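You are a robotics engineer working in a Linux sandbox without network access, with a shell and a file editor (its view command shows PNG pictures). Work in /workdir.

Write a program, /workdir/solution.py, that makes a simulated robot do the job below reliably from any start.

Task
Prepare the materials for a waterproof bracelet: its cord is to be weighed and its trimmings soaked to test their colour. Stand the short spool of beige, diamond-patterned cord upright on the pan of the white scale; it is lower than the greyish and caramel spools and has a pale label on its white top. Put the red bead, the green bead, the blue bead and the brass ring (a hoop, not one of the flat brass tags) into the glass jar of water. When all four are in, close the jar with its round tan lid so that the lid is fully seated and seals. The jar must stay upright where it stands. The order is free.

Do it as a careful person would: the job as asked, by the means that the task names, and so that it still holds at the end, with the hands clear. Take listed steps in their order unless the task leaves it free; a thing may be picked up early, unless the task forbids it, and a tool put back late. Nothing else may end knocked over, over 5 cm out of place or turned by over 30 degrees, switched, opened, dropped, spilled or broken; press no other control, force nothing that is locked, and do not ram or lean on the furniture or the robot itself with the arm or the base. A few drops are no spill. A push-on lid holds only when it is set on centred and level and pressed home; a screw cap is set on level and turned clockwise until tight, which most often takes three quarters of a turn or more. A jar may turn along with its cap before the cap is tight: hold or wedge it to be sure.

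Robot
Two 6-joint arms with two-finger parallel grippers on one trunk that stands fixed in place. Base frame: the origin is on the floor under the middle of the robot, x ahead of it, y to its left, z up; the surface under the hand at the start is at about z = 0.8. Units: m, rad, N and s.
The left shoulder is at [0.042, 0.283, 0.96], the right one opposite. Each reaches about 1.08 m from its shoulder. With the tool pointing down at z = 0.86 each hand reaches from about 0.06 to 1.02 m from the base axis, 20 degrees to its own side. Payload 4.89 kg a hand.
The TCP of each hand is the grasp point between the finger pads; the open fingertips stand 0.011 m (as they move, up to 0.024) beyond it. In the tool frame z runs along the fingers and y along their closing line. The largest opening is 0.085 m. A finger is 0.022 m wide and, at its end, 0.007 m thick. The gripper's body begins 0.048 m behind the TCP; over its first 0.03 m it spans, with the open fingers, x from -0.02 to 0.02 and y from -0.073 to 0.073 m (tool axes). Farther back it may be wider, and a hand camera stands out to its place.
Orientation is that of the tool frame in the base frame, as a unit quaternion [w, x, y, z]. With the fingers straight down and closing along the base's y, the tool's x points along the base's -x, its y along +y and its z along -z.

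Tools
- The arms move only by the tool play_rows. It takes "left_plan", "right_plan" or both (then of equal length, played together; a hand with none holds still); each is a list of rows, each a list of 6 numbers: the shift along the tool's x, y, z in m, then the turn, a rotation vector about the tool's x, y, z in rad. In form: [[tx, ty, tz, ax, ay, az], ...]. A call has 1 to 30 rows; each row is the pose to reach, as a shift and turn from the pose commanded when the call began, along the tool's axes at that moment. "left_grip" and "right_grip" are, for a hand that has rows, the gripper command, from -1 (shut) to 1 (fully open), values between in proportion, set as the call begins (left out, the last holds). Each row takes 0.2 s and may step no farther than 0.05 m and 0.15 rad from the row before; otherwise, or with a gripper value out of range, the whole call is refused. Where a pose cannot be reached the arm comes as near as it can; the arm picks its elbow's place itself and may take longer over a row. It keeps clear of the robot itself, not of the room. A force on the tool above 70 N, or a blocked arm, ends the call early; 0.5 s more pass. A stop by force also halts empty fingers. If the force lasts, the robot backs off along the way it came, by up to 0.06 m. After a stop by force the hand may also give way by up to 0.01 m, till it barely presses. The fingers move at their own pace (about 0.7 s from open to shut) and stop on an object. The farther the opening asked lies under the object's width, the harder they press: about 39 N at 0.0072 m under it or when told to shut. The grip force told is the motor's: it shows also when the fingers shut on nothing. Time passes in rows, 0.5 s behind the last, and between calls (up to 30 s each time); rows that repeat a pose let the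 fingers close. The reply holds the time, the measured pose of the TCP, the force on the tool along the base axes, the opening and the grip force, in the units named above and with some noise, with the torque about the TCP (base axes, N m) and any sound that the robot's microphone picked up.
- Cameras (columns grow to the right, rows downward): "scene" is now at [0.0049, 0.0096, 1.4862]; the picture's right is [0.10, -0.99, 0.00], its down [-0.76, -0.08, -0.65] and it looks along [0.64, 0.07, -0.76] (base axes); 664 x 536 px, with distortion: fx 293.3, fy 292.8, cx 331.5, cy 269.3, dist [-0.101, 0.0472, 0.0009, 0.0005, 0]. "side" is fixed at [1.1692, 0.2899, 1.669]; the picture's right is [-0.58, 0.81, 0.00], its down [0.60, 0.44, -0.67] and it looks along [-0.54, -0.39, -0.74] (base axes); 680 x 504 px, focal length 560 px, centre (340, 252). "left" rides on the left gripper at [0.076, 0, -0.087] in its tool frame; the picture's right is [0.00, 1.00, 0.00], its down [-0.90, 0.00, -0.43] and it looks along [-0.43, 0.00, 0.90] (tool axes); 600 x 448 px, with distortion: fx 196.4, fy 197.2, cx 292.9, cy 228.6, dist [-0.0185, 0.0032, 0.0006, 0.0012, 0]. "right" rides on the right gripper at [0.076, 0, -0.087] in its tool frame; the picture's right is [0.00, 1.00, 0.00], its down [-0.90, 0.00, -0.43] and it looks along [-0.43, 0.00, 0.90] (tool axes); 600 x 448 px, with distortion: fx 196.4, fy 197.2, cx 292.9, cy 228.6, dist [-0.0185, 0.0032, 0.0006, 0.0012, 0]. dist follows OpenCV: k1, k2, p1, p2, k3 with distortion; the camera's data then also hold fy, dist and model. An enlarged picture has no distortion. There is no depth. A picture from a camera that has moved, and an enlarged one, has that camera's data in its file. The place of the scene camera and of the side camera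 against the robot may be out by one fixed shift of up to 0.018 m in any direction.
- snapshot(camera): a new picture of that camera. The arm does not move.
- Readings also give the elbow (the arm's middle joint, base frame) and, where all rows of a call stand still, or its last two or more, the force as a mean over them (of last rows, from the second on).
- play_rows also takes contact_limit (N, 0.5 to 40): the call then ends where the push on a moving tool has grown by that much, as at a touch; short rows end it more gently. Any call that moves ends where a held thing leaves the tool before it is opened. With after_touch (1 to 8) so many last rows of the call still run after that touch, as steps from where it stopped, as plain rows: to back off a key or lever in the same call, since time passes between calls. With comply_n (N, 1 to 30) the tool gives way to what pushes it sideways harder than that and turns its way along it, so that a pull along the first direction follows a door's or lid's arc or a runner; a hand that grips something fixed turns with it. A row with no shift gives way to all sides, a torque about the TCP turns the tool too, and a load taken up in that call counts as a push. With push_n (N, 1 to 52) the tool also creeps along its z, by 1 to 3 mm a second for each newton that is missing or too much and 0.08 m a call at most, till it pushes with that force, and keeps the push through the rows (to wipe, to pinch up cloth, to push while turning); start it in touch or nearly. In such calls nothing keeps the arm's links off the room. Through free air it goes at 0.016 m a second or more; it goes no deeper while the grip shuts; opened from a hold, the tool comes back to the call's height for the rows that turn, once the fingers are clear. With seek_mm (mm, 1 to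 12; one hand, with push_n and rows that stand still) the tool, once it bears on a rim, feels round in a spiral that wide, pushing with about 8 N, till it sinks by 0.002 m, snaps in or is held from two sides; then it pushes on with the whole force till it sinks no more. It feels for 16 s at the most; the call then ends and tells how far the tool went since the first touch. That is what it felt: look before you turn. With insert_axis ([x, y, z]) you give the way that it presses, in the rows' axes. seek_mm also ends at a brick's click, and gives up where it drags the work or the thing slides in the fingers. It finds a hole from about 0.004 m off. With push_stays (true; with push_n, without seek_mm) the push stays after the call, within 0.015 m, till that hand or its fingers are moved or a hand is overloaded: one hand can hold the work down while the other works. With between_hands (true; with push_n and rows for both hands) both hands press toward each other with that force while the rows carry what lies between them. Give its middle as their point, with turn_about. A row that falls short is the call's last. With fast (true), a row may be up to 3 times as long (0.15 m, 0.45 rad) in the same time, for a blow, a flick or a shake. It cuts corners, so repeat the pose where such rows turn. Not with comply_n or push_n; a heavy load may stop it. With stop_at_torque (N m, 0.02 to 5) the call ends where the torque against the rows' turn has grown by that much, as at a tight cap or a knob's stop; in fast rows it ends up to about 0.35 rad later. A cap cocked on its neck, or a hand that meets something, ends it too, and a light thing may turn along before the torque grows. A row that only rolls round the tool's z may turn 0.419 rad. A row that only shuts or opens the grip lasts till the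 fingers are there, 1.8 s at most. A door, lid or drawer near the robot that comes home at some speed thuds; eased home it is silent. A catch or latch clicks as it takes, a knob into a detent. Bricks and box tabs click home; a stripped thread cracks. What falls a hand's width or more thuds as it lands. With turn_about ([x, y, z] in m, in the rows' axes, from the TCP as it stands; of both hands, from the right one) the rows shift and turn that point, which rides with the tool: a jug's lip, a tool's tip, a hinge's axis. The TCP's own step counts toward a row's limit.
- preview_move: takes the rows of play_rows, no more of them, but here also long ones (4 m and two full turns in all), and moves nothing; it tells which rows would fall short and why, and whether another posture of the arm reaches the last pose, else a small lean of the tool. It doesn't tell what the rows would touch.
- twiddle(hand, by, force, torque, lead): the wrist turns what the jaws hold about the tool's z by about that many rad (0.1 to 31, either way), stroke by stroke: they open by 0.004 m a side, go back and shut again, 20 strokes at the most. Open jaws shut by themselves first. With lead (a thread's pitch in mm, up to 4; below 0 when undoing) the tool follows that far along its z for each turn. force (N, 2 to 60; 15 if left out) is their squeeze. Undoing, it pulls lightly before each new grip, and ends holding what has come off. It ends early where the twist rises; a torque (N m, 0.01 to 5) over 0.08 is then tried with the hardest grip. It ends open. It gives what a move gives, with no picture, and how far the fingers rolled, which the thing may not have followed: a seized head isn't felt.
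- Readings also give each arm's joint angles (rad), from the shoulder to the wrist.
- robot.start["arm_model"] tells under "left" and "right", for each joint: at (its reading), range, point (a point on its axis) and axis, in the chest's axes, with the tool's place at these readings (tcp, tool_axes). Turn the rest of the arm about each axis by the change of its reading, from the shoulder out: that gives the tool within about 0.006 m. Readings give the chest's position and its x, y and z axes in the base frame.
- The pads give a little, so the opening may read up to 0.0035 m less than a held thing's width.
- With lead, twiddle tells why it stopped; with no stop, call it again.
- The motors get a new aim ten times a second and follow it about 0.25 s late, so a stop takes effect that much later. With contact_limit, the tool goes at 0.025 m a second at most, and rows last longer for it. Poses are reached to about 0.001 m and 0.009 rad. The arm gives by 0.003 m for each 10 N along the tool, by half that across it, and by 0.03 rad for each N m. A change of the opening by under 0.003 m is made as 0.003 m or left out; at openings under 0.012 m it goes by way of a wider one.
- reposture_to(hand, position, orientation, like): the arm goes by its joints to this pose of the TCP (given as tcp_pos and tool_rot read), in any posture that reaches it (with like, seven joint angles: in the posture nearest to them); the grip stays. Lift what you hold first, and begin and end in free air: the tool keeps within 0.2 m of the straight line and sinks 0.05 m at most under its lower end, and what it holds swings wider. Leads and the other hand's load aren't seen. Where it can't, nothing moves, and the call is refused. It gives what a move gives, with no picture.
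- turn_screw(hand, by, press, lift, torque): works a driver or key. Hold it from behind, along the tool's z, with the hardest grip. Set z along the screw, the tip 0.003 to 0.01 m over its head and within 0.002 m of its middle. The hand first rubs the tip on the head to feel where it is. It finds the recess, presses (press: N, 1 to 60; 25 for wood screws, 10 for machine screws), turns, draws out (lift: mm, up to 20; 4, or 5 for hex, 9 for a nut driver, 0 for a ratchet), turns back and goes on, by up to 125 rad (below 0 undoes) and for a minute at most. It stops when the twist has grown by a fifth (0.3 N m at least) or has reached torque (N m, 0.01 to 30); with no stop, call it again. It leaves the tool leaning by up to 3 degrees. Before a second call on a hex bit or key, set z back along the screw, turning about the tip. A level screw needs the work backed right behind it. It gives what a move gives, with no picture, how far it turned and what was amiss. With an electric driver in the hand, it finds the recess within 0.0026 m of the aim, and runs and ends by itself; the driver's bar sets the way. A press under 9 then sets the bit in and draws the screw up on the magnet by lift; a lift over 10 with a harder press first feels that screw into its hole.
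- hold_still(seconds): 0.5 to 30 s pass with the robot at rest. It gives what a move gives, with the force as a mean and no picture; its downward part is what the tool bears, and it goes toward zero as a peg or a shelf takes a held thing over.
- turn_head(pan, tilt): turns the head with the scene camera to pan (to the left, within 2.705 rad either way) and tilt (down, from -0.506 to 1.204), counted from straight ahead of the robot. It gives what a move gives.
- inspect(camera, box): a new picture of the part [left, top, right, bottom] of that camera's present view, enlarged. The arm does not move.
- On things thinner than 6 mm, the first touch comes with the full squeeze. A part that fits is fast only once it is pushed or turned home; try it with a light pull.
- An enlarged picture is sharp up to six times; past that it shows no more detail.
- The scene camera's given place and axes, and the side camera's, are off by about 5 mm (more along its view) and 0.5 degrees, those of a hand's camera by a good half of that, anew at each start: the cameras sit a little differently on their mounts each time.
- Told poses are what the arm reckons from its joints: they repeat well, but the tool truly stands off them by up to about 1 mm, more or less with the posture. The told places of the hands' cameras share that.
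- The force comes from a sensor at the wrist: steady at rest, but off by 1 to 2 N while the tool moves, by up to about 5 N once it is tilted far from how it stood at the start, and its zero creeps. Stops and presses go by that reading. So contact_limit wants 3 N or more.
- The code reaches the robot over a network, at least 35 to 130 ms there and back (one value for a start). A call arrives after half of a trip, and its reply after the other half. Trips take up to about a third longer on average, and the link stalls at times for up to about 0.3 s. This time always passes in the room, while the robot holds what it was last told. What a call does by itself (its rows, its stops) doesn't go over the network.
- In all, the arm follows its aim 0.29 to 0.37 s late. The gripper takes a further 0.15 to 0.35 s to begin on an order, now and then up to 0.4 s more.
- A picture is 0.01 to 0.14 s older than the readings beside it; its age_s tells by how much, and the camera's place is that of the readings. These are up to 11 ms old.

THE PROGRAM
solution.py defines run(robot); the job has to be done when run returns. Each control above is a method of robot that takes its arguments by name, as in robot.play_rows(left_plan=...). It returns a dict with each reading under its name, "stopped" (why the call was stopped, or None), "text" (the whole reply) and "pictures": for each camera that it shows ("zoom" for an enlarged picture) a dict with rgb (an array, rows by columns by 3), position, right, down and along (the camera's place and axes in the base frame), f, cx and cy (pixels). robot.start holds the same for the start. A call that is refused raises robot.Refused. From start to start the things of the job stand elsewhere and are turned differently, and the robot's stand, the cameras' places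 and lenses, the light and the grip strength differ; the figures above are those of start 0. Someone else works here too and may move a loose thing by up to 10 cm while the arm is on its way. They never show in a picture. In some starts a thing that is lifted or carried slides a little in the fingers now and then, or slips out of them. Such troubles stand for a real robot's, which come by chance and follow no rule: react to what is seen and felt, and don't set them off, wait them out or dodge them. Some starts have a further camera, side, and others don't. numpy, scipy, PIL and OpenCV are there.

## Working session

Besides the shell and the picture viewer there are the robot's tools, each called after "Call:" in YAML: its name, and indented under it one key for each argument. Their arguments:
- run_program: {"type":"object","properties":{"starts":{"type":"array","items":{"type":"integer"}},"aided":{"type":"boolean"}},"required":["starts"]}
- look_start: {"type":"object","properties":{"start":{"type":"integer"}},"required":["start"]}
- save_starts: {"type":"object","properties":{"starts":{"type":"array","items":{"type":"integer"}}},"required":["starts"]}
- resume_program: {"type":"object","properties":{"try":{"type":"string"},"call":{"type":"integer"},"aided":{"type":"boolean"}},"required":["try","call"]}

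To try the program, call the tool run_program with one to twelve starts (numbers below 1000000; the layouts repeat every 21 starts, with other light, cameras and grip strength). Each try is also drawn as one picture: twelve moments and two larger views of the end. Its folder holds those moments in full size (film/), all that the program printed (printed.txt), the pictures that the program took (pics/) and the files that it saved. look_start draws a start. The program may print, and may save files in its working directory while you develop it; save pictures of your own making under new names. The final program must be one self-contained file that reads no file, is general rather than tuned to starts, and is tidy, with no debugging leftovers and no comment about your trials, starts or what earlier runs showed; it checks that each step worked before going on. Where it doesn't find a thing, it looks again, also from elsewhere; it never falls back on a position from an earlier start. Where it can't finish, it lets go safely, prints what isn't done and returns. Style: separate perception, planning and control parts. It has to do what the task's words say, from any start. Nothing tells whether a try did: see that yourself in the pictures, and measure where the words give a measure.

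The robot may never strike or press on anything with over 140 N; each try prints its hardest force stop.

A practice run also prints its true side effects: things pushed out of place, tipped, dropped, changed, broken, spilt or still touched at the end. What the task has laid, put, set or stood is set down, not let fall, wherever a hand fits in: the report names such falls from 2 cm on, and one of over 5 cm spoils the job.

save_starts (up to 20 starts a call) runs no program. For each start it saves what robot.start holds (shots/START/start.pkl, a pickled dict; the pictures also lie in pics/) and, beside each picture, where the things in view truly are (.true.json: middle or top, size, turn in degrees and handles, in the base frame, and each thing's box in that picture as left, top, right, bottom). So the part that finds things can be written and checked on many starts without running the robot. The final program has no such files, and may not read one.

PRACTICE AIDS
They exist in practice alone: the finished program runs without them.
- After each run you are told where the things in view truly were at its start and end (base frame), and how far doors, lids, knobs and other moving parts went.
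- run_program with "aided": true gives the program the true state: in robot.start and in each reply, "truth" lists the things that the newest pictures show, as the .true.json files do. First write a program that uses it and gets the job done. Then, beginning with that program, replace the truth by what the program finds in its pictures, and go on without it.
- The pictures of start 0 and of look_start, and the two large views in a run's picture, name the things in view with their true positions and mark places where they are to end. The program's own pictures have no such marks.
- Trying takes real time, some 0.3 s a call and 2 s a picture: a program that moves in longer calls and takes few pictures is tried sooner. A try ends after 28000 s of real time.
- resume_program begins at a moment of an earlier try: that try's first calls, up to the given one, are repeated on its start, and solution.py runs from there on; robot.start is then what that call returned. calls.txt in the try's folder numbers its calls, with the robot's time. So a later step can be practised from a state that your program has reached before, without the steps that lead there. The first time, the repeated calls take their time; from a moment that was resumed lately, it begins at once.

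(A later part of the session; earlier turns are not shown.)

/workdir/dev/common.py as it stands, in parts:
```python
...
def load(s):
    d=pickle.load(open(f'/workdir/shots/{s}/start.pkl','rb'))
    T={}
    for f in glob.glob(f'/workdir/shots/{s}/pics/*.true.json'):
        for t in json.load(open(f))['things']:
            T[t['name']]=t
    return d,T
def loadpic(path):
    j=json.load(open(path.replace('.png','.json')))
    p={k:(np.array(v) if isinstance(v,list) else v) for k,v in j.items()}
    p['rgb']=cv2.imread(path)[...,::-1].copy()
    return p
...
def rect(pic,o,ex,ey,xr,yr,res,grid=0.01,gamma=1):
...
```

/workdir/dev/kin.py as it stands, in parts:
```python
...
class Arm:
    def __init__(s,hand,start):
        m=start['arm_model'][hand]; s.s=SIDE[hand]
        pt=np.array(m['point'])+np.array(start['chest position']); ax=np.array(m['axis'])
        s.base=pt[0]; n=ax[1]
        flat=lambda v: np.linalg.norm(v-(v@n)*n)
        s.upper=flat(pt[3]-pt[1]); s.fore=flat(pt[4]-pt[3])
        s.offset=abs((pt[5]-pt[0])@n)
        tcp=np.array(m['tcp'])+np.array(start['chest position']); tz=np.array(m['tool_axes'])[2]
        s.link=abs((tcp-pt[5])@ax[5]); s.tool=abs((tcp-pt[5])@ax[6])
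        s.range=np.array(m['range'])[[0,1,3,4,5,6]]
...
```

View /workdir/start0/pics/000_scene.png

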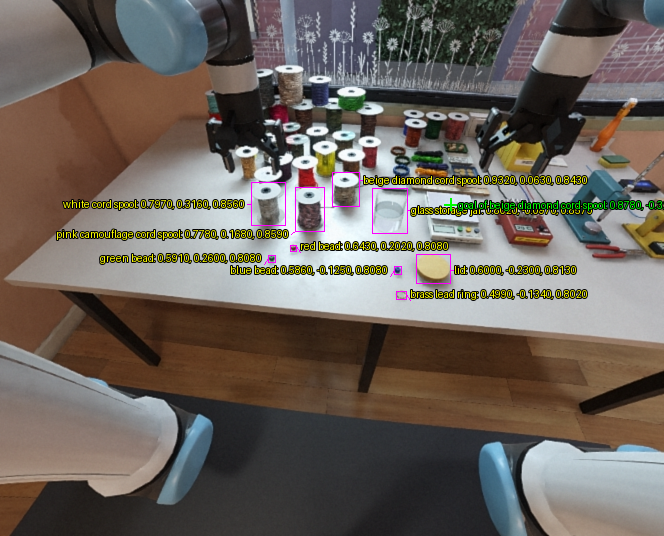

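View /workdir/start0/pics/000_side.png

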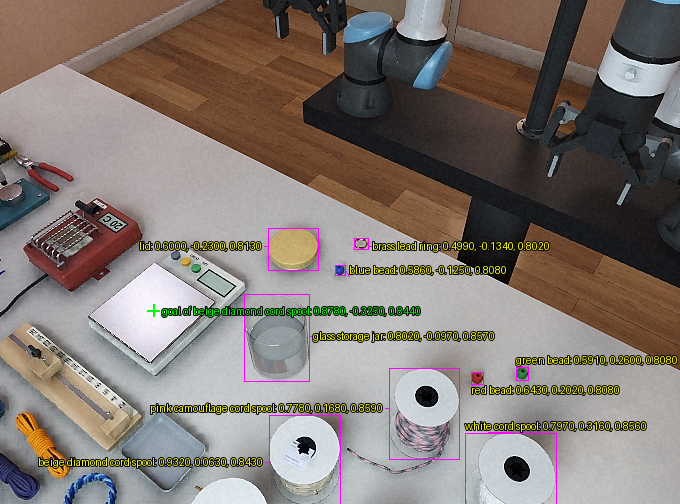

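```bash
cd /workdir; python3 - <<'E'
import sys; sys.path.insert(0,'dev')
from common import *
for s in range(21):
    d,T=load(s)
    f=lambda n: np.round((T[n].get('centre') or T[n].get('top'))[:2],3).tolist() if n in T else None
    print(s,'sp',f('beige diamond cord spool'),T['beige diamond cord spool'].get('yaw'),'jar',f('glass storage jar'),'lid',f('lid'),'pan',f('scale pan'),'R',f('red bead'),'G',f('green bead'),'B',f('blue bead'),'O',f('brass lead ring'))
d,T=load(0)
for k,v in T.items(): print(k,{a:b for a,b in v.items() if a not in('name','box')})
E
```

```text
0 sp [0.932, 0.063] 60.0 jar [0.802, -0.097] lid [0.6, -0.23] pan [0.878, -0.325] R [0.643, 0.202] G [0.591, 0.26] B [0.586, -0.125] O [0.499, -0.134]
1 sp [0.871, 0.109] -81.0 jar [0.834, -0.045] lid [0.55, -0.23] pan [0.828, -0.325] R [0.451, 0.333] G [0.671, 0.417] B [0.648, -0.098] O [0.518, -0.025]
2 sp [0.922, 0.085] -82.0 jar [0.566, -0.106] lid [0.6, -0.23] pan [0.878, -0.325] R [0.518, 0.247] G [0.547, 0.069] B [0.543, 0.166] O [0.676, 0.072]
3 sp [0.871, 0.059] -81.0 jar [0.73, -0.135] lid [0.55, -0.28] pan [0.828, -0.375] R [0.636, 0.158] G [0.476, 0.319] B [0.391, 0.084] O [0.405, -0.162]
4 sp [0.96, -0.009] -93.0 jar [0.819, -0.161] lid [0.65, -0.28] pan [0.928, -0.375] R [0.519, 0.062] G [0.607, 0.38] B [0.588, 0.138] O [0.612, -0.012]
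5 sp [0.876, 0.111] 0.0 jar [0.604, -0.032] lid [0.55, -0.18] pan [0.828, -0.275] R [0.555, 0.296] G [0.614, 0.295] B [0.403, -0.12] O [0.396, 0.056]
6 sp [0.887, 0.14] -82.0 jar [0.649, 0.101] lid [0.55, -0.13] pan [0.829, -0.225] R [0.405, 0.05] G [0.556, 0.467] B [0.487, 0.102] O [0.484, 0.021]
7 sp [0.94, 0.165] 79.0 jar [0.772, 0.05] lid [0.6, -0.13] pan [0.878, -0.225] R [0.501, 0.212] G [0.487, 0.463] B [0.533, 0.171] O [0.596, -0.043]
8 sp [0.869, 0.179] -77.0 jar [0.584, -0.001] lid [0.55, -0.13] pan [0.829, -0.225] R [0.476, 0.471] G [0.554, 0.459] B [0.504, 0.229] O [0.419, 0.225]
9 sp [0.871, 0.209] -81.0 jar [0.672, 0.098] lid [0.55, -0.13] pan [0.829, -0.225] R [0.425, 0.321] G [0.482, 0.171] B [0.584, 0.193] O [0.491, -0.222]
10 sp [0.822, 0.093] -174.0 jar [0.527, 0.16] lid [0.5, -0.18] pan [0.779, -0.275] R [0.337, -0.001] G [0.371, 0.227] B [0.373, 0.155] O [0.345, -0.156]
11 sp [0.871, 0.209] -81.0 jar [0.609, 0.113] lid None pan [0.828, -0.225] R [0.433, 0.063] G [0.381, 0.368] B [0.587, -0.051] O [0.637, -0.061]
12 sp [0.971, 0.259] -81.0 jar [0.896, 0.137] lid [0.65, -0.08] pan [0.929, -0.175] R [0.785, 0.107] G [0.768, 0.488] B [0.611, 0.185] O [0.511, 0.093]
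13 sp [0.921, 0.109] -81.0 jar [0.821, -0.051] lid [0.6, -0.23] pan [0.879, -0.325] R [0.493, 0.092] G [0.533, 0.181] B [0.688, 0.034] O [0.479, -0.125]
14 sp [0.867, 0.055] 14.0 jar [0.571, -0.091] lid [0.55, -0.23] pan [0.828, -0.325] R [0.38, 0.066] G [0.45, 0.21] B [0.512, 0.221] O [0.676, -0.179]
15 sp [0.876, 0.049] 70.0 jar [0.675, -0.042] lid [0.55, -0.23] pan [0.828, -0.325] R [0.428, 0.095] G [0.523, 0.148] B [0.497, -0.145] O [0.406, -0.09]
16 sp [0.869, 0.127] 90.0 jar [0.808, -0.103] lid [0.55, -0.18] pan [0.829, -0.275] R [0.542, 0.231] G [0.534, 0.373] B [0.612, 0.108] O [0.414, 0.003]
17 sp [0.975, 0.005] 48.0 jar [0.781, -0.12] lid [0.65, -0.28] pan [0.928, -0.375] R [0.661, 0.119] G [0.679, 0.007] B [0.485, -0.082] O [0.602, -0.1]
18 sp [0.88, 0.017] 72.0 jar [0.492, -0.027] lid [0.55, -0.28] pan [0.828, -0.375] R [0.493, -0.153] G [0.613, -0.041] B [0.704, -0.01] O [0.413, -0.306]
19 sp [0.921, 0.109] -81.0 jar [0.65, -0.05] lid [0.6, -0.23] pan [0.878, -0.325] R [0.57, 0.13] G [0.59, 0.23] B [0.53, 0.03] O [0.52, -0.11]
20 sp [0.942, 0.123] -98.0 jar [0.751, -0.01] lid [0.6, -0.18] pan [0.878, -0.275] R [0.565, 0.248] G [0.454, 0.141] B [0.626, 0.189] O [0.546, -0.086]
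beige diamond cord spool {'centre': [0.932, 0.063, 0.843], 'size': [0.099, 0.099, 0.087], 'yaw': 60.0, 'tilt': 0, 'foot_top_z': [0.8, 0.887]}
scale pan {'top': [0.878, -0.325, 0.844], 'size': [0.156, 0.148], 'yaw': -90.0}
red bead {'centre': [0.643, 0.202, 0.808], 'size': [0.02, 0.02, 0.016], 'yaw': 12.0, 'tilt': 0, 'foot_top_z': [0.8, 0.816]}
glass storage jar {'centre': [0.802, -0.097, 0.857], 'size': [0.1, 0.1, 0.114], 'yaw': -65.0, 'tilt': 0, 'foot_top_z': [0.8, 0.914]}
green bead {'centre': [0.591, 0.26, 0.808], 'size': [0.02, 0.02, 0.016], 'yaw': -47.0, 'tilt': 0, 'foot_top_z': [0.8, 0.816]}
blue bead {'centre': [0.586, -0.125, 0.808], 'size': [0.02, 0.02, 0.016], 'yaw': -160.0, 'tilt': 0, 'foot_top_z': [0.8, 0.816]}
brass lead ring {'centre': [0.499, -0.134, 0.802], 'size': [0.032, 0.032, 0.006], 'yaw': 22.0, 'tilt': 0, 'foot_top_z': [0.799, 0.805]}
pink camouflage cord spool {'centre': [0.778, 0.168, 0.859], 'size': [0.092, 0.091, 0.118], 'yaw': -63.0, 'tilt': 0, 'foot_top_z': [0.8, 0.918]}
lid {'centre': [0.6, -0.23, 0.813], 'size': [0.1, 0.1, 0.025], 'yaw': -90.0, 'tilt': 0, 'foot_top_z': [0.8, 0.825]}
white cord spool {'centre': [0.797, 0.316, 0.856], 'size': [0.1, 0.099, 0.112], 'yaw': -90.0, 'tilt': 0, 'foot_top_z': [0.8, 0.912]}
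```

```bash
mkdir -p /workdir/dev/src && cd /workdir/dev/src && cat > 00_head.py <<'E'
"""Stand the beige spool on the scale, put three beads and a ring into the jar, close the jar.

Parts: geometry, perception (pictures to places), planning (places to poses),
control (poses to robot calls) and the job itself.  Units are m, rad and N, in the base frame.
"""
import itertools

import cv2
import numpy as np
from scipy import ndimage, optimize
from scipy.spatial.transform import Rotation

HANDS = ("left", "right")
SIDE = {"left": 1.0, "right": -1.0}
UP = np.array([0.0, 0.0, 1.0])

# Sizes of the things of the job; heights are those of their tops in the base frame.
TABLE = 0.8
BEAD_RADIUS, BEAD_HEIGHT = 0.010, 0.016
RING_RADIUS, RING_HEIGHT = 0.016, 0.005
JAR_RADIUS, JAR_RIM, WATER_LEVEL = 0.050, TABLE + 0.114, TABLE + 0.060
LID_RADIUS, LID_HEIGHT, LID_SEATED = 0.050, 0.025, TABLE + 0.1305
SPOOL_RADIUS, SPOOL_HEIGHT, HUB_RADIUS = 0.0495, 0.087, 0.0165
PAN_TOP, PAN_HALF = TABLE + 0.044, np.array([0.074, 0.078])

MAX_OPENING = 0.085
PAD_HALF_WIDTH, PAD_THICKNESS = 0.011, 0.007


class Trouble(Exception):
    """A step cannot be carried on."""

E
cat > 10_geometry.py <<'E'

# ------------------------------------------------------------------------------------------------
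# Geometry
#
# A pose is [x, y, z, roll, lean_x, lean_y]: the tool points down with its camera toward the robot,
# is rolled about the vertical and is then leaned, so that the fingers point toward `lean` by the
# length of that vector.
# ------------------------------------------------------------------------------------------------

POINTING_DOWN = np.diag([-1.0, 1.0, -1.0])


def heading(angle):
    """The level unit vector (x, y) at this angle."""
    return np.stack([np.cos(angle), np.sin(angle)], -1)


def bearing(vector):
    return np.arctan2(vector[..., 1], vector[..., 0])


def distance(a, b):
    """The level distance between places."""
    return np.linalg.norm(np.asarray(a)[..., :2] - np.asarray(b)[..., :2], axis=-1)


def at_height(place, z):
    """A copy of a place or a pose, at another height."""
    return np.r_[place[:2], z, place[3:]]


def shifted(pose, shift):
    pose = np.array(pose, float)
    pose[..., :3] += shift
    return pose


def turns(vectors):
    """Rotation matrices for an array of rotation vectors."""
    matrices = Rotation.from_rotvec(np.reshape(vectors, (-1, 3))).as_matrix()
    return matrices.reshape(np.shape(vectors)[:-1] + (3, 3))


def tool_axes(pose):
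    """The tool's axes (columns) for one pose or an array of poses."""
    pose = np.asarray(pose, float)
    lean = np.stack([pose[..., 5], -pose[..., 4], np.zeros(pose.shape[:-1])], -1)
    return turns(lean) @ turns(pose[..., 3:4] * UP) @ POINTING_DOWN


def pose_from_axes(position, axes):
    fingers = axes[:, 2]
    lean = heading(bearing(fingers)) * np.arccos(np.clip(-fingers[2], -1, 1))
    upright = turns([-lean[1], lean[0], 0.0]) @ axes
    return np.r_[position, bearing(-upright[:, 0]), lean]


def pose_with(point, place, roll, tilt=0.0):
    """The pose that brings a point of the tool to a place.

    The tool is tilted about its closing line; a positive tilt raises the camera.
    """
    pose = np.r_[0.0, 0.0, 0.0, roll, -tilt * heading(roll)]
    return shifted(pose, np.asarray(place) - tool_axes(pose) @ point)


def place_of(point, pose):
    """Where a point of the tool is at a pose."""
    return pose[:3] + tool_axes(pose) @ point


def finger_reach(opening):
    """How far the fingertips stand beyond the TCP; the fingers swing on parallel links."""
    return np.sqrt(0.0575 ** 2 - (opening / 2 - 0.0055) ** 2) - 0.033

E
cat > 30_planning.py <<'E'

# ------------------------------------------------------------------------------------------------
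# Planning
#
# Obstacles are upright cylinders [x, y, radius, top].
# ------------------------------------------------------------------------------------------------

TRAVEL_HEIGHT = TABLE + 0.19


def hand_spheres(opening):
    """Spheres [x, y, z, radius] in the tool frame that cover the gripper and its camera."""
    half, tip = opening / 2, finger_reach(opening)
    spheres = [(0.0, 0.0, z, 0.040) for z in np.linspace(-0.115, -0.21, 5)]
    spheres += [(0.082, 0.0, -0.099, 0.022), (0.055, 0.0, -0.113, 0.012),
                (-0.040, 0.0, -0.094, 0.021), (-0.040, 0.0, -0.110, 0.021)]
    for side in (1, -1):
        spheres += [(x, side * (half + 0.006), z, 0.008)
                    for z in np.linspace(tip - 0.006, tip - 0.04, 4) for x in (-0.005, 0.005)]
        spheres += [(0.0, side * y, z, 0.016)
                    for y, z in np.linspace((half + 0.019, tip - 0.053), (0.056, -0.075), 4)]
        spheres.append((0.0, side * 0.02, -0.072, 0.025))
    return np.array(spheres)


class Arm:
    """Closed-form kinematics of one arm in its elbow-up posture."""

    def __init__(self, hand, start):
        model = start["arm_model"][hand]
        chest = np.array(start["chest position"])
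        points, axes = np.array(model["point"]) + chest, np.array(model["axis"])
        to_tcp = np.array(model["tcp"]) + chest - points[5]
        self.side, self.base = SIDE[hand], points[0]
        self.upper = np.linalg.norm(np.cross(points[3] - points[1], axes[1]))
        self.fore = np.linalg.norm(np.cross(points[4] - points[3], axes[1]))
        self.offset = abs((points[5] - points[0]) @ axes[1])
        self.link, self.tool = abs(to_tcp @ axes[5]), abs(to_tcp @ axes[6])
        self.roll_limit = np.abs(model["range"][6]).min() - 0.12

    def posture(self, poses):
        """The places of the arm's joints, its last joint angle and the reach it has to spare."""
        axes = tool_axes(poses)
        across, fingers = axes[..., 0], axes[..., 2]
        wrist = poses[..., :3] - self.tool * fingers
        radius = np.maximum(distance(wrist, self.base), self.offset)
        swing = bearing(wrist - self.base) + self.side * np.arcsin(self.offset / radius)
        outward = np.stack([np.cos(swing), np.sin(swing), np.zeros_like(swing)], -1)
        pitch = np.arctan2((fingers * outward).sum(-1), -fingers[..., 2])[..., None]
        link = outward * np.cos(pitch) + UP * np.sin(pitch)
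        fore_end = wrist - self.link * link
        out, up = ((fore_end - self.base) * outward).sum(-1), fore_end[..., 2] - self.base[2]
        span = np.hypot(out, up)
        rise = np.arctan2(up, out) + np.arccos(np.clip(
            (span ** 2 + self.upper ** 2 - self.fore ** 2) / (2 * span * self.upper), -1, 1))
        elbow = self.base + self.upper * (outward * np.cos(rise)[..., None] + UP * np.sin(rise)[..., None])
        twist = -np.arctan2((np.cross(across, link) * fingers).sum(-1), -(link * across).sum(-1))
        return dict(axes=axes, wrist=wrist, fore_end=fore_end, elbow=elbow, swing=swing, twist=twist,
                    outside=self.side * np.cross(UP, outward), out=out, spare=self.upper + self.fore - span)

    def reaches(self, poses, spare=0.006):
        posture = self.posture(np.asarray(poses, float))
        return (posture["spare"] > spare) & (posture["out"] > 0.12) & (abs(posture["twist"]) < self.roll_limit)

    def unwound(self, pose):
        """The same pose with its roll counted as the wrist has to turn for it."""
        pose = np.array(pose, float)
        posture = self.posture(pose)
        pose[3] += 2 * np.pi * np.round((posture["swing"] + posture["twist"] - pose[3]) / (2 * np.pi))
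        return pose

    def clearance(self, poses, opening, obstacles):
        """The least distance between the hand or the forearm and the obstacles, for each pose."""
        poses = np.asarray(poses, float)
        posture, hand = self.posture(poses), hand_spheres(opening)
        centres = [poses[..., None, :3] + hand[:, :3] @ np.swapaxes(posture["axes"], -1, -2)]
        radii = [hand[:, 3]]
        wrist, fore_end, outside = posture["wrist"], posture["fore_end"], posture["outside"]
        for a, b, radius in ((wrist, fore_end, 0.050), (fore_end, fore_end + 0.14 * outside, 0.058),
                             (fore_end + 0.127 * outside, posture["elbow"], 0.058)):
            share = np.linspace(0, 1, 5)[:, None]
            centres.append(a[..., None, :] * (1 - share) + b[..., None, :] * share)
            radii.append(np.full(5, radius))
        centres, radii = np.concatenate(centres, -2), np.concatenate(radii)
        gaps = np.ones(centres.shape[:-1])
        for x, y, radius, top in obstacles:
            beside = np.maximum(distance(centres, (x, y)) - radius, 0)
            gaps = np.minimum(gaps, np.hypot(beside, np.maximum(centres[..., 2] - top, 0)) - radii)
        return gaps.min(-1)

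    def within_reach(self, pose):
        """The pose, drawn in toward the shoulder as far as the arm needs."""
        inward = np.r_[heading(bearing(self.base - pose[:3])), 0.0]
        for pull in np.arange(0.0, 0.4, 0.01):
            if self.posture(shifted(pose, pull * inward))["spare"] > 0.012:
                break
        return shifted(pose, pull * inward)

E
cat > 40_control.py <<'E'

# ------------------------------------------------------------------------------------------------
# Control
# ------------------------------------------------------------------------------------------------

ROW_TURN, ROWS_PER_CALL = 0.13, 21


def ramp(rows):
    """Shares of the way for a move worth so many full rows, with a gentle start and end."""
    for count in itertools.count(1):
        order = np.arange(1, count + 1)
        steps = np.minimum(1.0, np.minimum(order, order[::-1]) / 3)
        if steps.sum() >= rows:
            return np.cumsum(steps) / steps.sum()


def rows_from(start, poses):
    """The poses as shifts and turns in the tool frame of the start pose."""
    axes = tool_axes(start)
    turn = Rotation.from_matrix(axes.T @ tool_axes(poses)).as_rotvec()
    return np.hstack([(poses[:, :3] - start[:3]) @ axes, turn]).round(6).tolist()


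class Body:
    """Moves the arms and keeps the newest readings."""

    def __init__(self, robot):
        self.robot, self.reading = robot, robot.start
        self.arms = {hand: Arm(hand, robot.start) for hand in HANDS}
        self.aim = {hand: self.pose(hand) for hand in HANDS}

    def call(self, control, **arguments):
        self.reading = getattr(self.robot, control)(**arguments)
        return self.reading

    def pose(self, hand):
        axes = Rotation.from_quat(np.roll(self.reading[hand + "_tool_rot"], -1)).as_matrix()
        return self.arms[hand].unwound(pose_from_axes(self.reading[hand + "_tcp_pos"], axes))

    def force(self, hand):
        return np.array(self.reading[hand + "_force"])

    def opening(self, hand):
        return self.reading[hand + "_grip_width"]

    def follow(self, starts, ways, step, **options):
        """Plays straight legs through the poses of each hand's way; returns why it stopped, or None."""
        hands = list(ways)
        corners = np.array([[starts[hand]] + list(ways[hand]) for hand in hands]).swapaxes(0, 1)
        path = [corners[0]]
        for a, b in zip(corners, corners[1:]):
            change = b - a
            turn = abs(change[:, 3]) + np.linalg.norm(change[:, 4:], axis=1)
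            rows = max(np.linalg.norm(change[:, :3], axis=1).max() / step, turn.max() / ROW_TURN)
            path += [a + share * change for share in ramp(rows)]
        path = np.array(path)
        for first in range(0, len(path) - 1, ROWS_PER_CALL):
            part = path[first:first + ROWS_PER_CALL + 1]
            plans = {hand + "_plan": rows_from(part[0, i], part[1:, i]) for i, hand in enumerate(hands)}
            if self.call("play_rows", **plans, **options)["stopped"]:
                self.aim.update({hand: self.pose(hand) for hand in hands})
                return self.reading["stopped"]
        self.aim.update(zip(hands, path[-1]))
        return None

    def move(self, hand, *poses, step=0.04, **options):
        return self.move_together({hand: poses}, step, **options)

    def move_together(self, ways, step=0.04, **options):
        """Moves from the measured poses through the given ones."""
        ways = {hand: [self.arms[hand].unwound(pose) for pose in way] for hand, way in ways.items()}
        return self.follow({hand: self.pose(hand) for hand in ways}, ways, step, **options)

    def shift(self, shifts, step=0.015, **options):
        """Shifts the hands' aims, so that a push they exert is kept."""
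        ways = {hand: [shifted(self.aim[hand], shift)] for hand, shift in shifts.items()}
        return self.follow(self.aim, ways, step, **options)

    def settle(self, hand, pose):
        """Moves to a pose near by and takes out what is left of the error."""
        for _ in range(2):
            error = self.pose(hand) - self.arms[hand].unwound(pose)
            if np.linalg.norm(error[:3]) > 0.0004 or np.linalg.norm(error[3:]) > 0.006:
                self.move(hand, pose, step=0.015)

    def grip(self, hand, opening):
        """Drives the fingers to an opening; returns the one they come to."""
        command = float(np.clip(2 * opening / MAX_OPENING - 1, -1, 1))
        self.call("play_rows", **{hand + "_plan": [[0.0] * 6] * 5, hand + "_grip": command})
        return self.opening(hand)

    def rest(self):
        self.call("hold_still", seconds=0.5)

E
cat > ../build.py <<'E'
import sys,glob
parts=sys.argv[1:]
open('/workdir/solution.py','w').write(''.join(open(f'/workdir/dev/src/{p}' if '/' not in p else p).read() for p in parts))
E
cd /workdir; cat > /tmp/t1.py <<'E'
import sys; sys.path.insert(0,'/workdir/dev')
from common import load; import kin
exec(''.join(open(f'/workdir/dev/src/{p}').read() for p in ['00_head.py','10_geometry.py','30_planning.py','40_control.py']))
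d,T=load(0)
rng=np.random.default_rng(0)
for h in HANDS:
    A=Arm(h,d); K=kin.Arm(h,d)
    P=np.c_[rng.uniform(.4,.8,500),rng.uniform(-.3,.3,500),rng.uniform(.85,1.1,500),rng.uniform(-3,3,500),rng.uniform(-.5,.5,(500,2))]
    a=A.posture(P); k=K.ik(P[:,:3],tool_axes(P))
    ok=k['spare']>0
    print(abs(a['spare']-k['spare']).max(),abs(a['twist']-A.side*k['q'][:,5]).max(),abs(a['elbow']-k['elbow'])[ok].max(),A.roll_limit)
    e=[abs(tool_axes(pose_from_axes(p[:3],tool_axes(p)))-tool_axes(p)).max() for p in P]; print(max(e))
    u=np.array([A.unwound(p) for p in P]); print(abs(u[:,3]-a['swing']-a['twist']).max())
print(tool_axes(pose_with(np.zeros(3),[0,0,0],np.pi,0.6)).round(2), ramp(0.1),ramp(1),ramp(5))
print(d['arm_model']['left']['range'])
E
python3 /tmp/t1.py
```

```text
1.330868247728656e-05 4.440892098500626e-16 0.00019673549063758955 2.93433
2.0816681711721685e-15
0.10899048341782791
2.3090472445308485e-05 4.440892098500626e-16 0.0001641487864325608 2.93433
4.78089789979208e-15
0.12236412809459685
[[ 0.83 -0.    0.56]
 [-0.   -1.   -0.  ]
 [ 0.56  0.   -0.83]] [1.] [0.25 0.75 1.  ] [0.06666667 0.2        0.4        0.6        0.8        0.93333333
 1.        ]
[[-2.96706, 2.96706], [-1.65806, 1.95477], [0.0, 0.0], [0.03491, 2.86234], [-1.15192, 4.76475], [-2.96706, 2.96706], [-3.05433, 3.05433]]
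```

```bash
cd /workdir/dev && cat > exp1.py <<'E'

def log(*a):
    with open('log.txt','a') as f: print(*a,file=f)
def note(o): return ' | '.join(l for l in o['text'].split('\n') if not any(l.startswith(x) for x in('left_','right_','time','chest','head','left joints','right joints')))
KNOWN={}
def truth(b,cam='scene'):
    o=b.call('snapshot',camera=cam)
    for t in o['truth']: KNOWN[t['name']]=t
    return o
def T(n):
    t=KNOWN[n]; return np.array(t.get('centre',t.get('top')))
PARK={h:np.array([0.35,SIDE[h]*0.55,1.15,0,0,0]) for h in HANDS}
def run(robot):
    b=Body(robot)
    b.move_together({h:[PARK[h]] for h in HANDS}); truth(b)
    jar=T('glass storage jar')
    for name,depth in (('red bead',0.045),('green bead',0.03),('blue bead',0.005),('brass lead ring',0.035)):
        p=T(name)
        h=min(HANDS,key=lambda h:max(distance(p,b.arms[h].base),distance(jar,b.arms[h].base)))
        other=HANDS[1-HANDS.index(h)]; b.move(other,PARK[other])
        b.grip(h,0.055)
        size=0.02 if 'bead' in name else 0.032
        for z in (1.0,0.88):
            b.move(h,np.r_[p[:2],z,0,0,0]); truth(b,h); p=T(name); log(name,h,p,b.pose(h).round(4))
        g=pose_with([0,0,finger_reach(size)],[p[0],p[1],TABLE+0.0012],0.0)
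        b.move(h,at_height(g,0.85)); b.settle(h,at_height(g,0.85))
        log(b.move(h,g,contact_limit=4),b.pose(h).round(4),b.force(h))
        w=b.grip(h,size-0.009); log('grip',w,b.force(h),b.reading[h+'_gripper_force'],note(b.reading))
        log(b.move(h,at_height(g,0.99)),b.opening(h)); truth(b,h); log('held',T(name),KNOWN[name].get('tilt'),b.pose(h).round(4))
        r=pose_with([0,0,finger_reach(size)],[jar[0],jar[1],JAR_RIM-depth],0.0)
        log(b.move(h,at_height(r,0.99)),b.opening(h))
        log(b.move(h,r,contact_limit=4),b.pose(h).round(4),b.force(h))
        w=b.grip(h,size+0.006); log('open',w,b.force(h),note(b.reading))
        b.move(h,at_height(r,0.99)); log(note(b.reading))
        b.move(h,shifted(at_height(r,1.02),[0.07,0,0])); o=truth(b,h); log('after',T(name),T('glass storage jar'),b.reading['time'])
        b.call('inspect',camera=h,box=[200,80,400,230])
E
python3 build.py 00_head.py 10_geometry.py 30_planning.py 40_control.py /workdir/dev/exp1.py
```

```text
(no output)
```

Call:
run_program:
  starts: [19]
  aided: true

```text
start 19: the program crashed; ended at 4 s after 2 calls; force stops 0; side effects: none; picture: runs/012_start19/film.png
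truly, at the start (base frame, m): beige diamond cord spool middle [0.921, 0.109, 0.843], turned -81.0 degrees; scale pan top [0.878, -0.325, 0.844], turned -90.0 degrees; red bead middle [0.57, 0.13, 0.808], turned -90.0 degrees; glass storage jar middle [0.65, -0.05, 0.857], turned -90.0 degrees; green bead middle [0.59, 0.23, 0.808], turned -90.0 degrees; blue bead middle [0.53, 0.03, 0.808], turned -90.0 degrees; brass lead ring middle [0.52, -0.11, 0.802], turned -90.0 degrees; lid middle [0.6, -0.23, 0.813], turned -90.0 degrees; scale's ON key middle [0.763, -0.335, 0.838], slid to -0.0 (shut 0.0, open 0.004); scale's ZERO key middle [0.763, -0.363, 0.838], slid to -0.0 (shut 0.0, open 0.004); scale's gram and metre key middle [0.763, -0.391, 0.838], slid to -0.0 (shut 0.0, open 0.004)
truly, at the end (base frame, m): beige diamond cord spool middle [0.921, 0.109, 0.843], turned -81.0 degrees; scale pan top [0.878, -0.325, 0.844], turned -90.0 degrees; red bead middle [0.57, 0.13, 0.808], turned -90.0 degrees; glass storage jar middle [0.65, -0.05, 0.857], turned -90.0 degrees; green bead middle [0.59, 0.23, 0.808], turned -90.0 degrees; blue bead middle [0.53, 0.03, 0.808], turned -90.0 degrees; brass lead ring middle [0.52, -0.11, 0.802], turned -90.0 degrees
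truly, parts that move: scale's ON key slides from 0 (shut) to 4 (open) mm: -0 at the start, -0 to -0 on the way, -0 at the end; scale's ZERO key slides from 0 (shut) to 4 (open) mm: -0 at the start, -0 to -0 on the way, -0 at the end; scale's gram and metre key slides from 0 (shut) to 4 (open) mm: -0 at the start, -0 to -0 on the way, -0 at the end
Traceback (most recent call last):
  File "solution.py", line 320, in run
    other=HANDS[1-HANDS.index(h)]; b.move(other,PARK[other])
                                   ~~~~~~^^^^^^^^^^^^^^^^^^^
  File "solution.py", line 273, in move
    return self.move_together({hand: poses}, step, **options)
           ~~~~~~~~~~~~~~~~~~^^^^^^^^^^^^^^^^^^^^^^^^^^^^^^^^
  File "solution.py", line 278, in move_together
    return self.follow({hand: self.pose(hand) for hand in ways}, ways, step, **options)
                              ~~~~~~~~~^^^^^^
  File "solution.py", line 243, in pose
    axes = Rotation.from_quat(np.roll(self.reading[hand + "_tool_rot"], -1)).as_matrix()
                                      ~~~~~~~~~~~~^^^^^^^^^^^^^^^^^^^^
KeyError: 'left_tool_rot'
```

```bash
cd /workdir/dev && sed -i "s/o=b.call('snapshot',camera=cam)/o=b.robot.snapshot(camera=cam)/; s/b.call('inspect',camera=h,box=\[200,80,400,230\])/b.robot.inspect(camera=h,box=[200,80,400,230])/" exp1.py && python3 build.py 00_head.py 10_geometry.py 30_planning.py 40_control.py /workdir/dev/exp1.py
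```

```text
(no output)
```

Call:
run_program:
  starts: [19]
  aided: true

```text
start 19: the program ran to its end; ended at 132 s after 80 calls; force stops 0; side effects: none; picture: runs/013_start19/film.png
truly, at the start (base frame, m): beige diamond cord spool middle [0.921, 0.109, 0.843], turned -81.0 degrees; scale pan top [0.878, -0.325, 0.844], turned -90.0 degrees; red bead middle [0.57, 0.13, 0.808], turned -90.0 degrees; glass storage jar middle [0.65, -0.05, 0.857], turned -90.0 degrees; green bead middle [0.59, 0.23, 0.808], turned -90.0 degrees; blue bead middle [0.53, 0.03, 0.808], turned -90.0 degrees; brass lead ring middle [0.52, -0.11, 0.802], turned -90.0 degrees; lid middle [0.6, -0.23, 0.813], turned -90.0 degrees; scale's ON key middle [0.763, -0.335, 0.838], slid to -0.0 (shut 0.0, open 0.004); scale's ZERO key middle [0.763, -0.363, 0.838], slid to -0.0 (shut 0.0, open 0.004); scale's gram and metre key middle [0.763, -0.391, 0.838], slid to -0.0 (shut 0.0, open 0.004)
truly, at the end (base frame, m): beige diamond cord spool middle [0.921, 0.109, 0.843], turned -81.0 degrees; scale pan top [0.878, -0.325, 0.844], turned -90.0 degrees; red bead middle [0.648, -0.022, 0.858], turned 65.0 degrees; glass storage jar middle [0.65, -0.05, 0.857], turned -90.0 degrees; green bead middle [0.645, -0.078, 0.858], turned -117.0 degrees; blue bead middle [0.638, -0.058, 0.857], turned 168.0 degrees; brass lead ring middle [0.52, -0.11, 0.802], turned -90.0 degrees; pink camouflage cord spool middle [0.778, 0.168, 0.859], turned -63.0 degrees; lid middle [0.6, -0.23, 0.813], turned -90.0 degrees; pink camouflage cord end middle [0.834, 0.172, 0.804]; scale's ON key middle [0.763, -0.335, 0.838], slid to -0.0 (shut 0.0, open 0.004); cord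 scale middle [0.845, -0.325, 0.815], turned -90.0 degrees; scale pan middle [0.878, -0.325, 0.841], slid to -0.0 (shut -0.002, open 0.008); scale's ZERO key middle [0.763, -0.363, 0.838], slid to -0.0 (shut 0.0, open 0.004); caramel cord end middle [1.033, 0.028, 0.804]; scale's gram and metre key middle [0.763, -0.391, 0.838], slid to -0.0 (shut 0.0, open 0.004)
truly, parts that move: scale's ON key slides from 0 (shut) to 4 (open) mm: -0 at the start, -0 to -0 on the way, -0 at the end; scale's ZERO key slides from 0 (shut) to 4 (open) mm: -0 at the start, -0 to -0 on the way, -0 at the end; scale's gram and metre key slides from 0 (shut) to 4 (open) mm: -0 at the start, -0 to -0 on the way, -0 at the end; scale pan slides from -2 (shut) to 8 (open) mm: -0 at the start, -0 to -0 on the way, -0 at the end
```

```bash
cd /workdir; cat runs/013_start19/log.txt
```

```text
red bead right [0.57  0.13  0.808] [0.5681 0.1303 0.998  0.     0.     0.    ]
red bead right [0.57  0.13  0.808] [ 0.57    0.1294  0.8794 -0.002   0.      0.    ]
None [ 0.5701  0.1294  0.8255 -0.002   0.      0.    ] [-0.2 -0.2  0.4]
grip 0.0196 [0.1 0.1 0.1] 24.4 
None 0.0196
held [0.57  0.13  0.973] 0 [ 0.5699  0.1301  0.99   -0.002   0.      0.    ]
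None 0.0196
None [ 0.6507 -0.0493  0.893   0.     -0.002  -0.004 ] [0.1 0.3 0.2]
open 0.0264 [0.  0.  0.2] 

after [ 0.651 -0.05   0.858] [ 0.65  -0.05   0.857] 35.9
green bead left [0.59  0.23  0.808] [ 0.5897  0.2303  0.9991 -0.      0.      0.002 ]
green bead left [0.59  0.23  0.808] [ 0.5906  0.2301  0.8795 -0.      0.      0.    ]
None [0.5899 0.2301 0.8249 0.     0.     0.    ] [-0.4 -0.1  0.9]
grip 0.0196 [-0.3 -0.2  1.1] 23.9 
None 0.0196
held [0.59  0.23  0.973] 0 [ 0.5897  0.2299  0.9902 -0.      0.      0.    ]
None 0.0196
None [ 0.6505 -0.0495  0.9082  0.      0.      0.    ] [-0.2 -0.2  1.8]
open 0.0264 [-0.4 -0.5  1.9] 

after [ 0.65  -0.065  0.858] [ 0.65  -0.05   0.857] 69.6
blue bead right [0.53  0.03  0.808] [ 0.5318  0.029   0.9989  0.      0.     -0.002 ]
blue bead right [0.53  0.03  0.808] [0.5298 0.0301 0.8799 0.     0.     0.    ]
None [0.5304 0.0302 0.8256 0.     0.     0.    ] [ 0.2 -0.4  0.1]
grip 0.0196 [ 0.1 -0.2  0.7] 23.9 
None 0.0196
held [0.53  0.029 0.973] 0 [0.53   0.0295 0.9901 0.     0.     0.    ]
None 0.0196
None [ 0.6503 -0.0494  0.9333  0.      0.002   0.    ] [-0.1 -0.4 -0.1]
open 0.0264 [0.  0.2 0. ] 

after [ 0.638 -0.058  0.857] [ 0.65  -0.05   0.857] 102.4
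brass lead ring right [ 0.52  -0.11   0.802] [ 0.5202 -0.1089  0.9998 -0.      0.002   0.002 ]
brass lead ring right [ 0.52  -0.11   0.802] [ 0.5204 -0.1105  0.8792  0.      0.      0.    ]
None [ 0.5204 -0.1103  0.8252  0.      0.      0.    ] [0.3 0.3 0.7]
grip 0.0236 [1.  0.4 5.4] 0.2 
None 0.0236
held [ 0.52  -0.11   0.802] 0 [ 0.5204 -0.1098  0.9875 -0.     -0.004  -0.006 ]
None 0.0236
None [ 0.6503 -0.05    0.9032  0.      0.002   0.    ] [ 0.  -0.1  0.5]
open 0.0384 [ 0.1 -0.3  0.5] 

after [ 0.52  -0.11   0.802] [ 0.65  -0.05   0.857] 132.2
```

```bash
cd /workdir; ls runs/013_start19/pics/*.png | xargs -n1 basename | tr '\n' ' '; python3 - <<'E'
import sys; sys.path.insert(0,'dev')
from common import *
import glob
f=sorted(glob.glob('runs/013_start19/pics/*.png'))
p=loadpic(f[-4]); print(f[-4])
im=rect(p,[0.52,-0.11,0.802],[1,0,0],[0,-1,0],(-.03,.03),(-.03,.03),0.06/448,grid=0.005)
q=loadpic(f[-1]); 
cv2.imwrite('dev/a.png',np.hstack([im[:448],p['rgb'],q['rgb']])[...,::-1])
E
```

```text
000_left.png 000_right.png 000_scene.png 000_side.png 002_scene.png 007_right.png 009_right.png 018_right.png 026_right.png 027_zoom.png 032_left.png 035_left.png 042_left.png 050_left.png 051_zoom.png 057_right.png 059_right.png 066_right.png 074_right.png 075_zoom.png 080_right.png 082_right.png 091_right.png 098_right.png 099_zoom.png runs/013_start19/pics/082_right.pngTraceback (most recent call last):
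  File "<stdin>", line 8, in <module>
    return _nx.concatenate(arrs, 1, dtype=dtype, casting=casting)
           ~~~~~~~~~~~~~~~^^^^^^^^^^^^^^^^^^^^^^^^^^^^^^^^^^^^^^^
ValueError: all the input array dimensions except for the concatenation axis must match exactly, but along dimension 0, the array at index 0 has size 448 and the array at index 2 has size 447
```

View /workdir/dev/a.png

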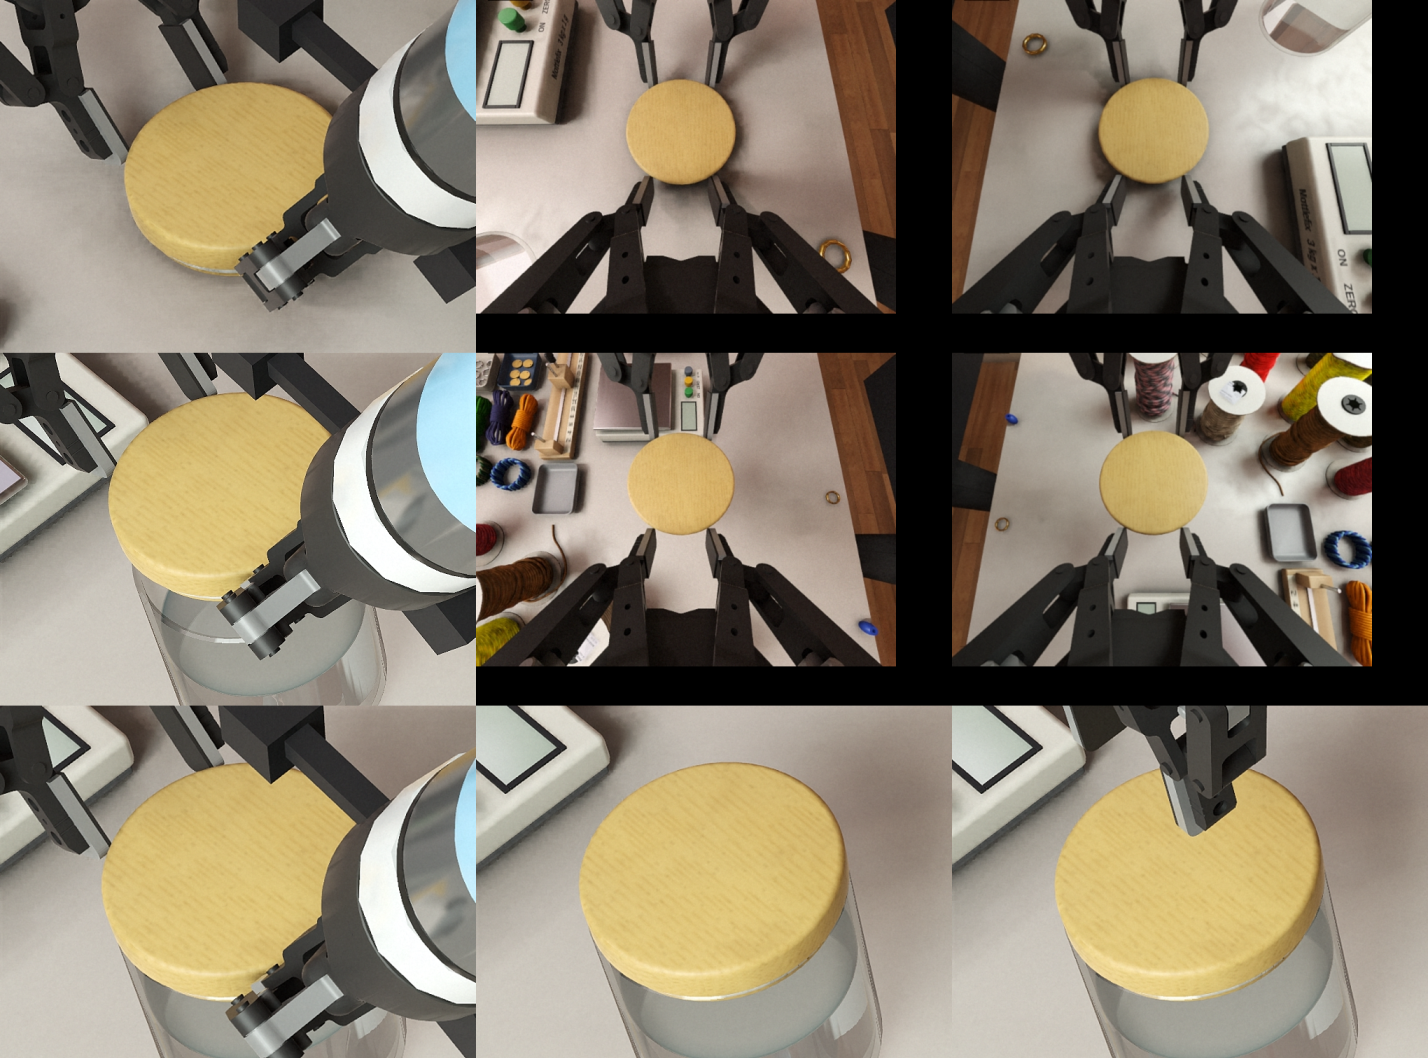

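```bash
cd /workdir; python3 - <<'E'
import sys; sys.path.insert(0,'dev')
from common import *
import glob
f=sorted(glob.glob('runs/013_start19/pics/*.png'))
p=loadpic(f[-4]); print(f[-4])
im=rect(p,[0.52,-0.11,0.802],[1,0,0],[0,-1,0],(-.03,.03),(-.03,.03),0.06/448,grid=0.005)
q=loadpic(f[-1]); 
cv2.imwrite('dev/a.png',np.hstack([im[:440],p['rgb'][:440],q['rgb'][:440]])[...,::-1])
E
```

```text
runs/013_start19/pics/082_right.png
```

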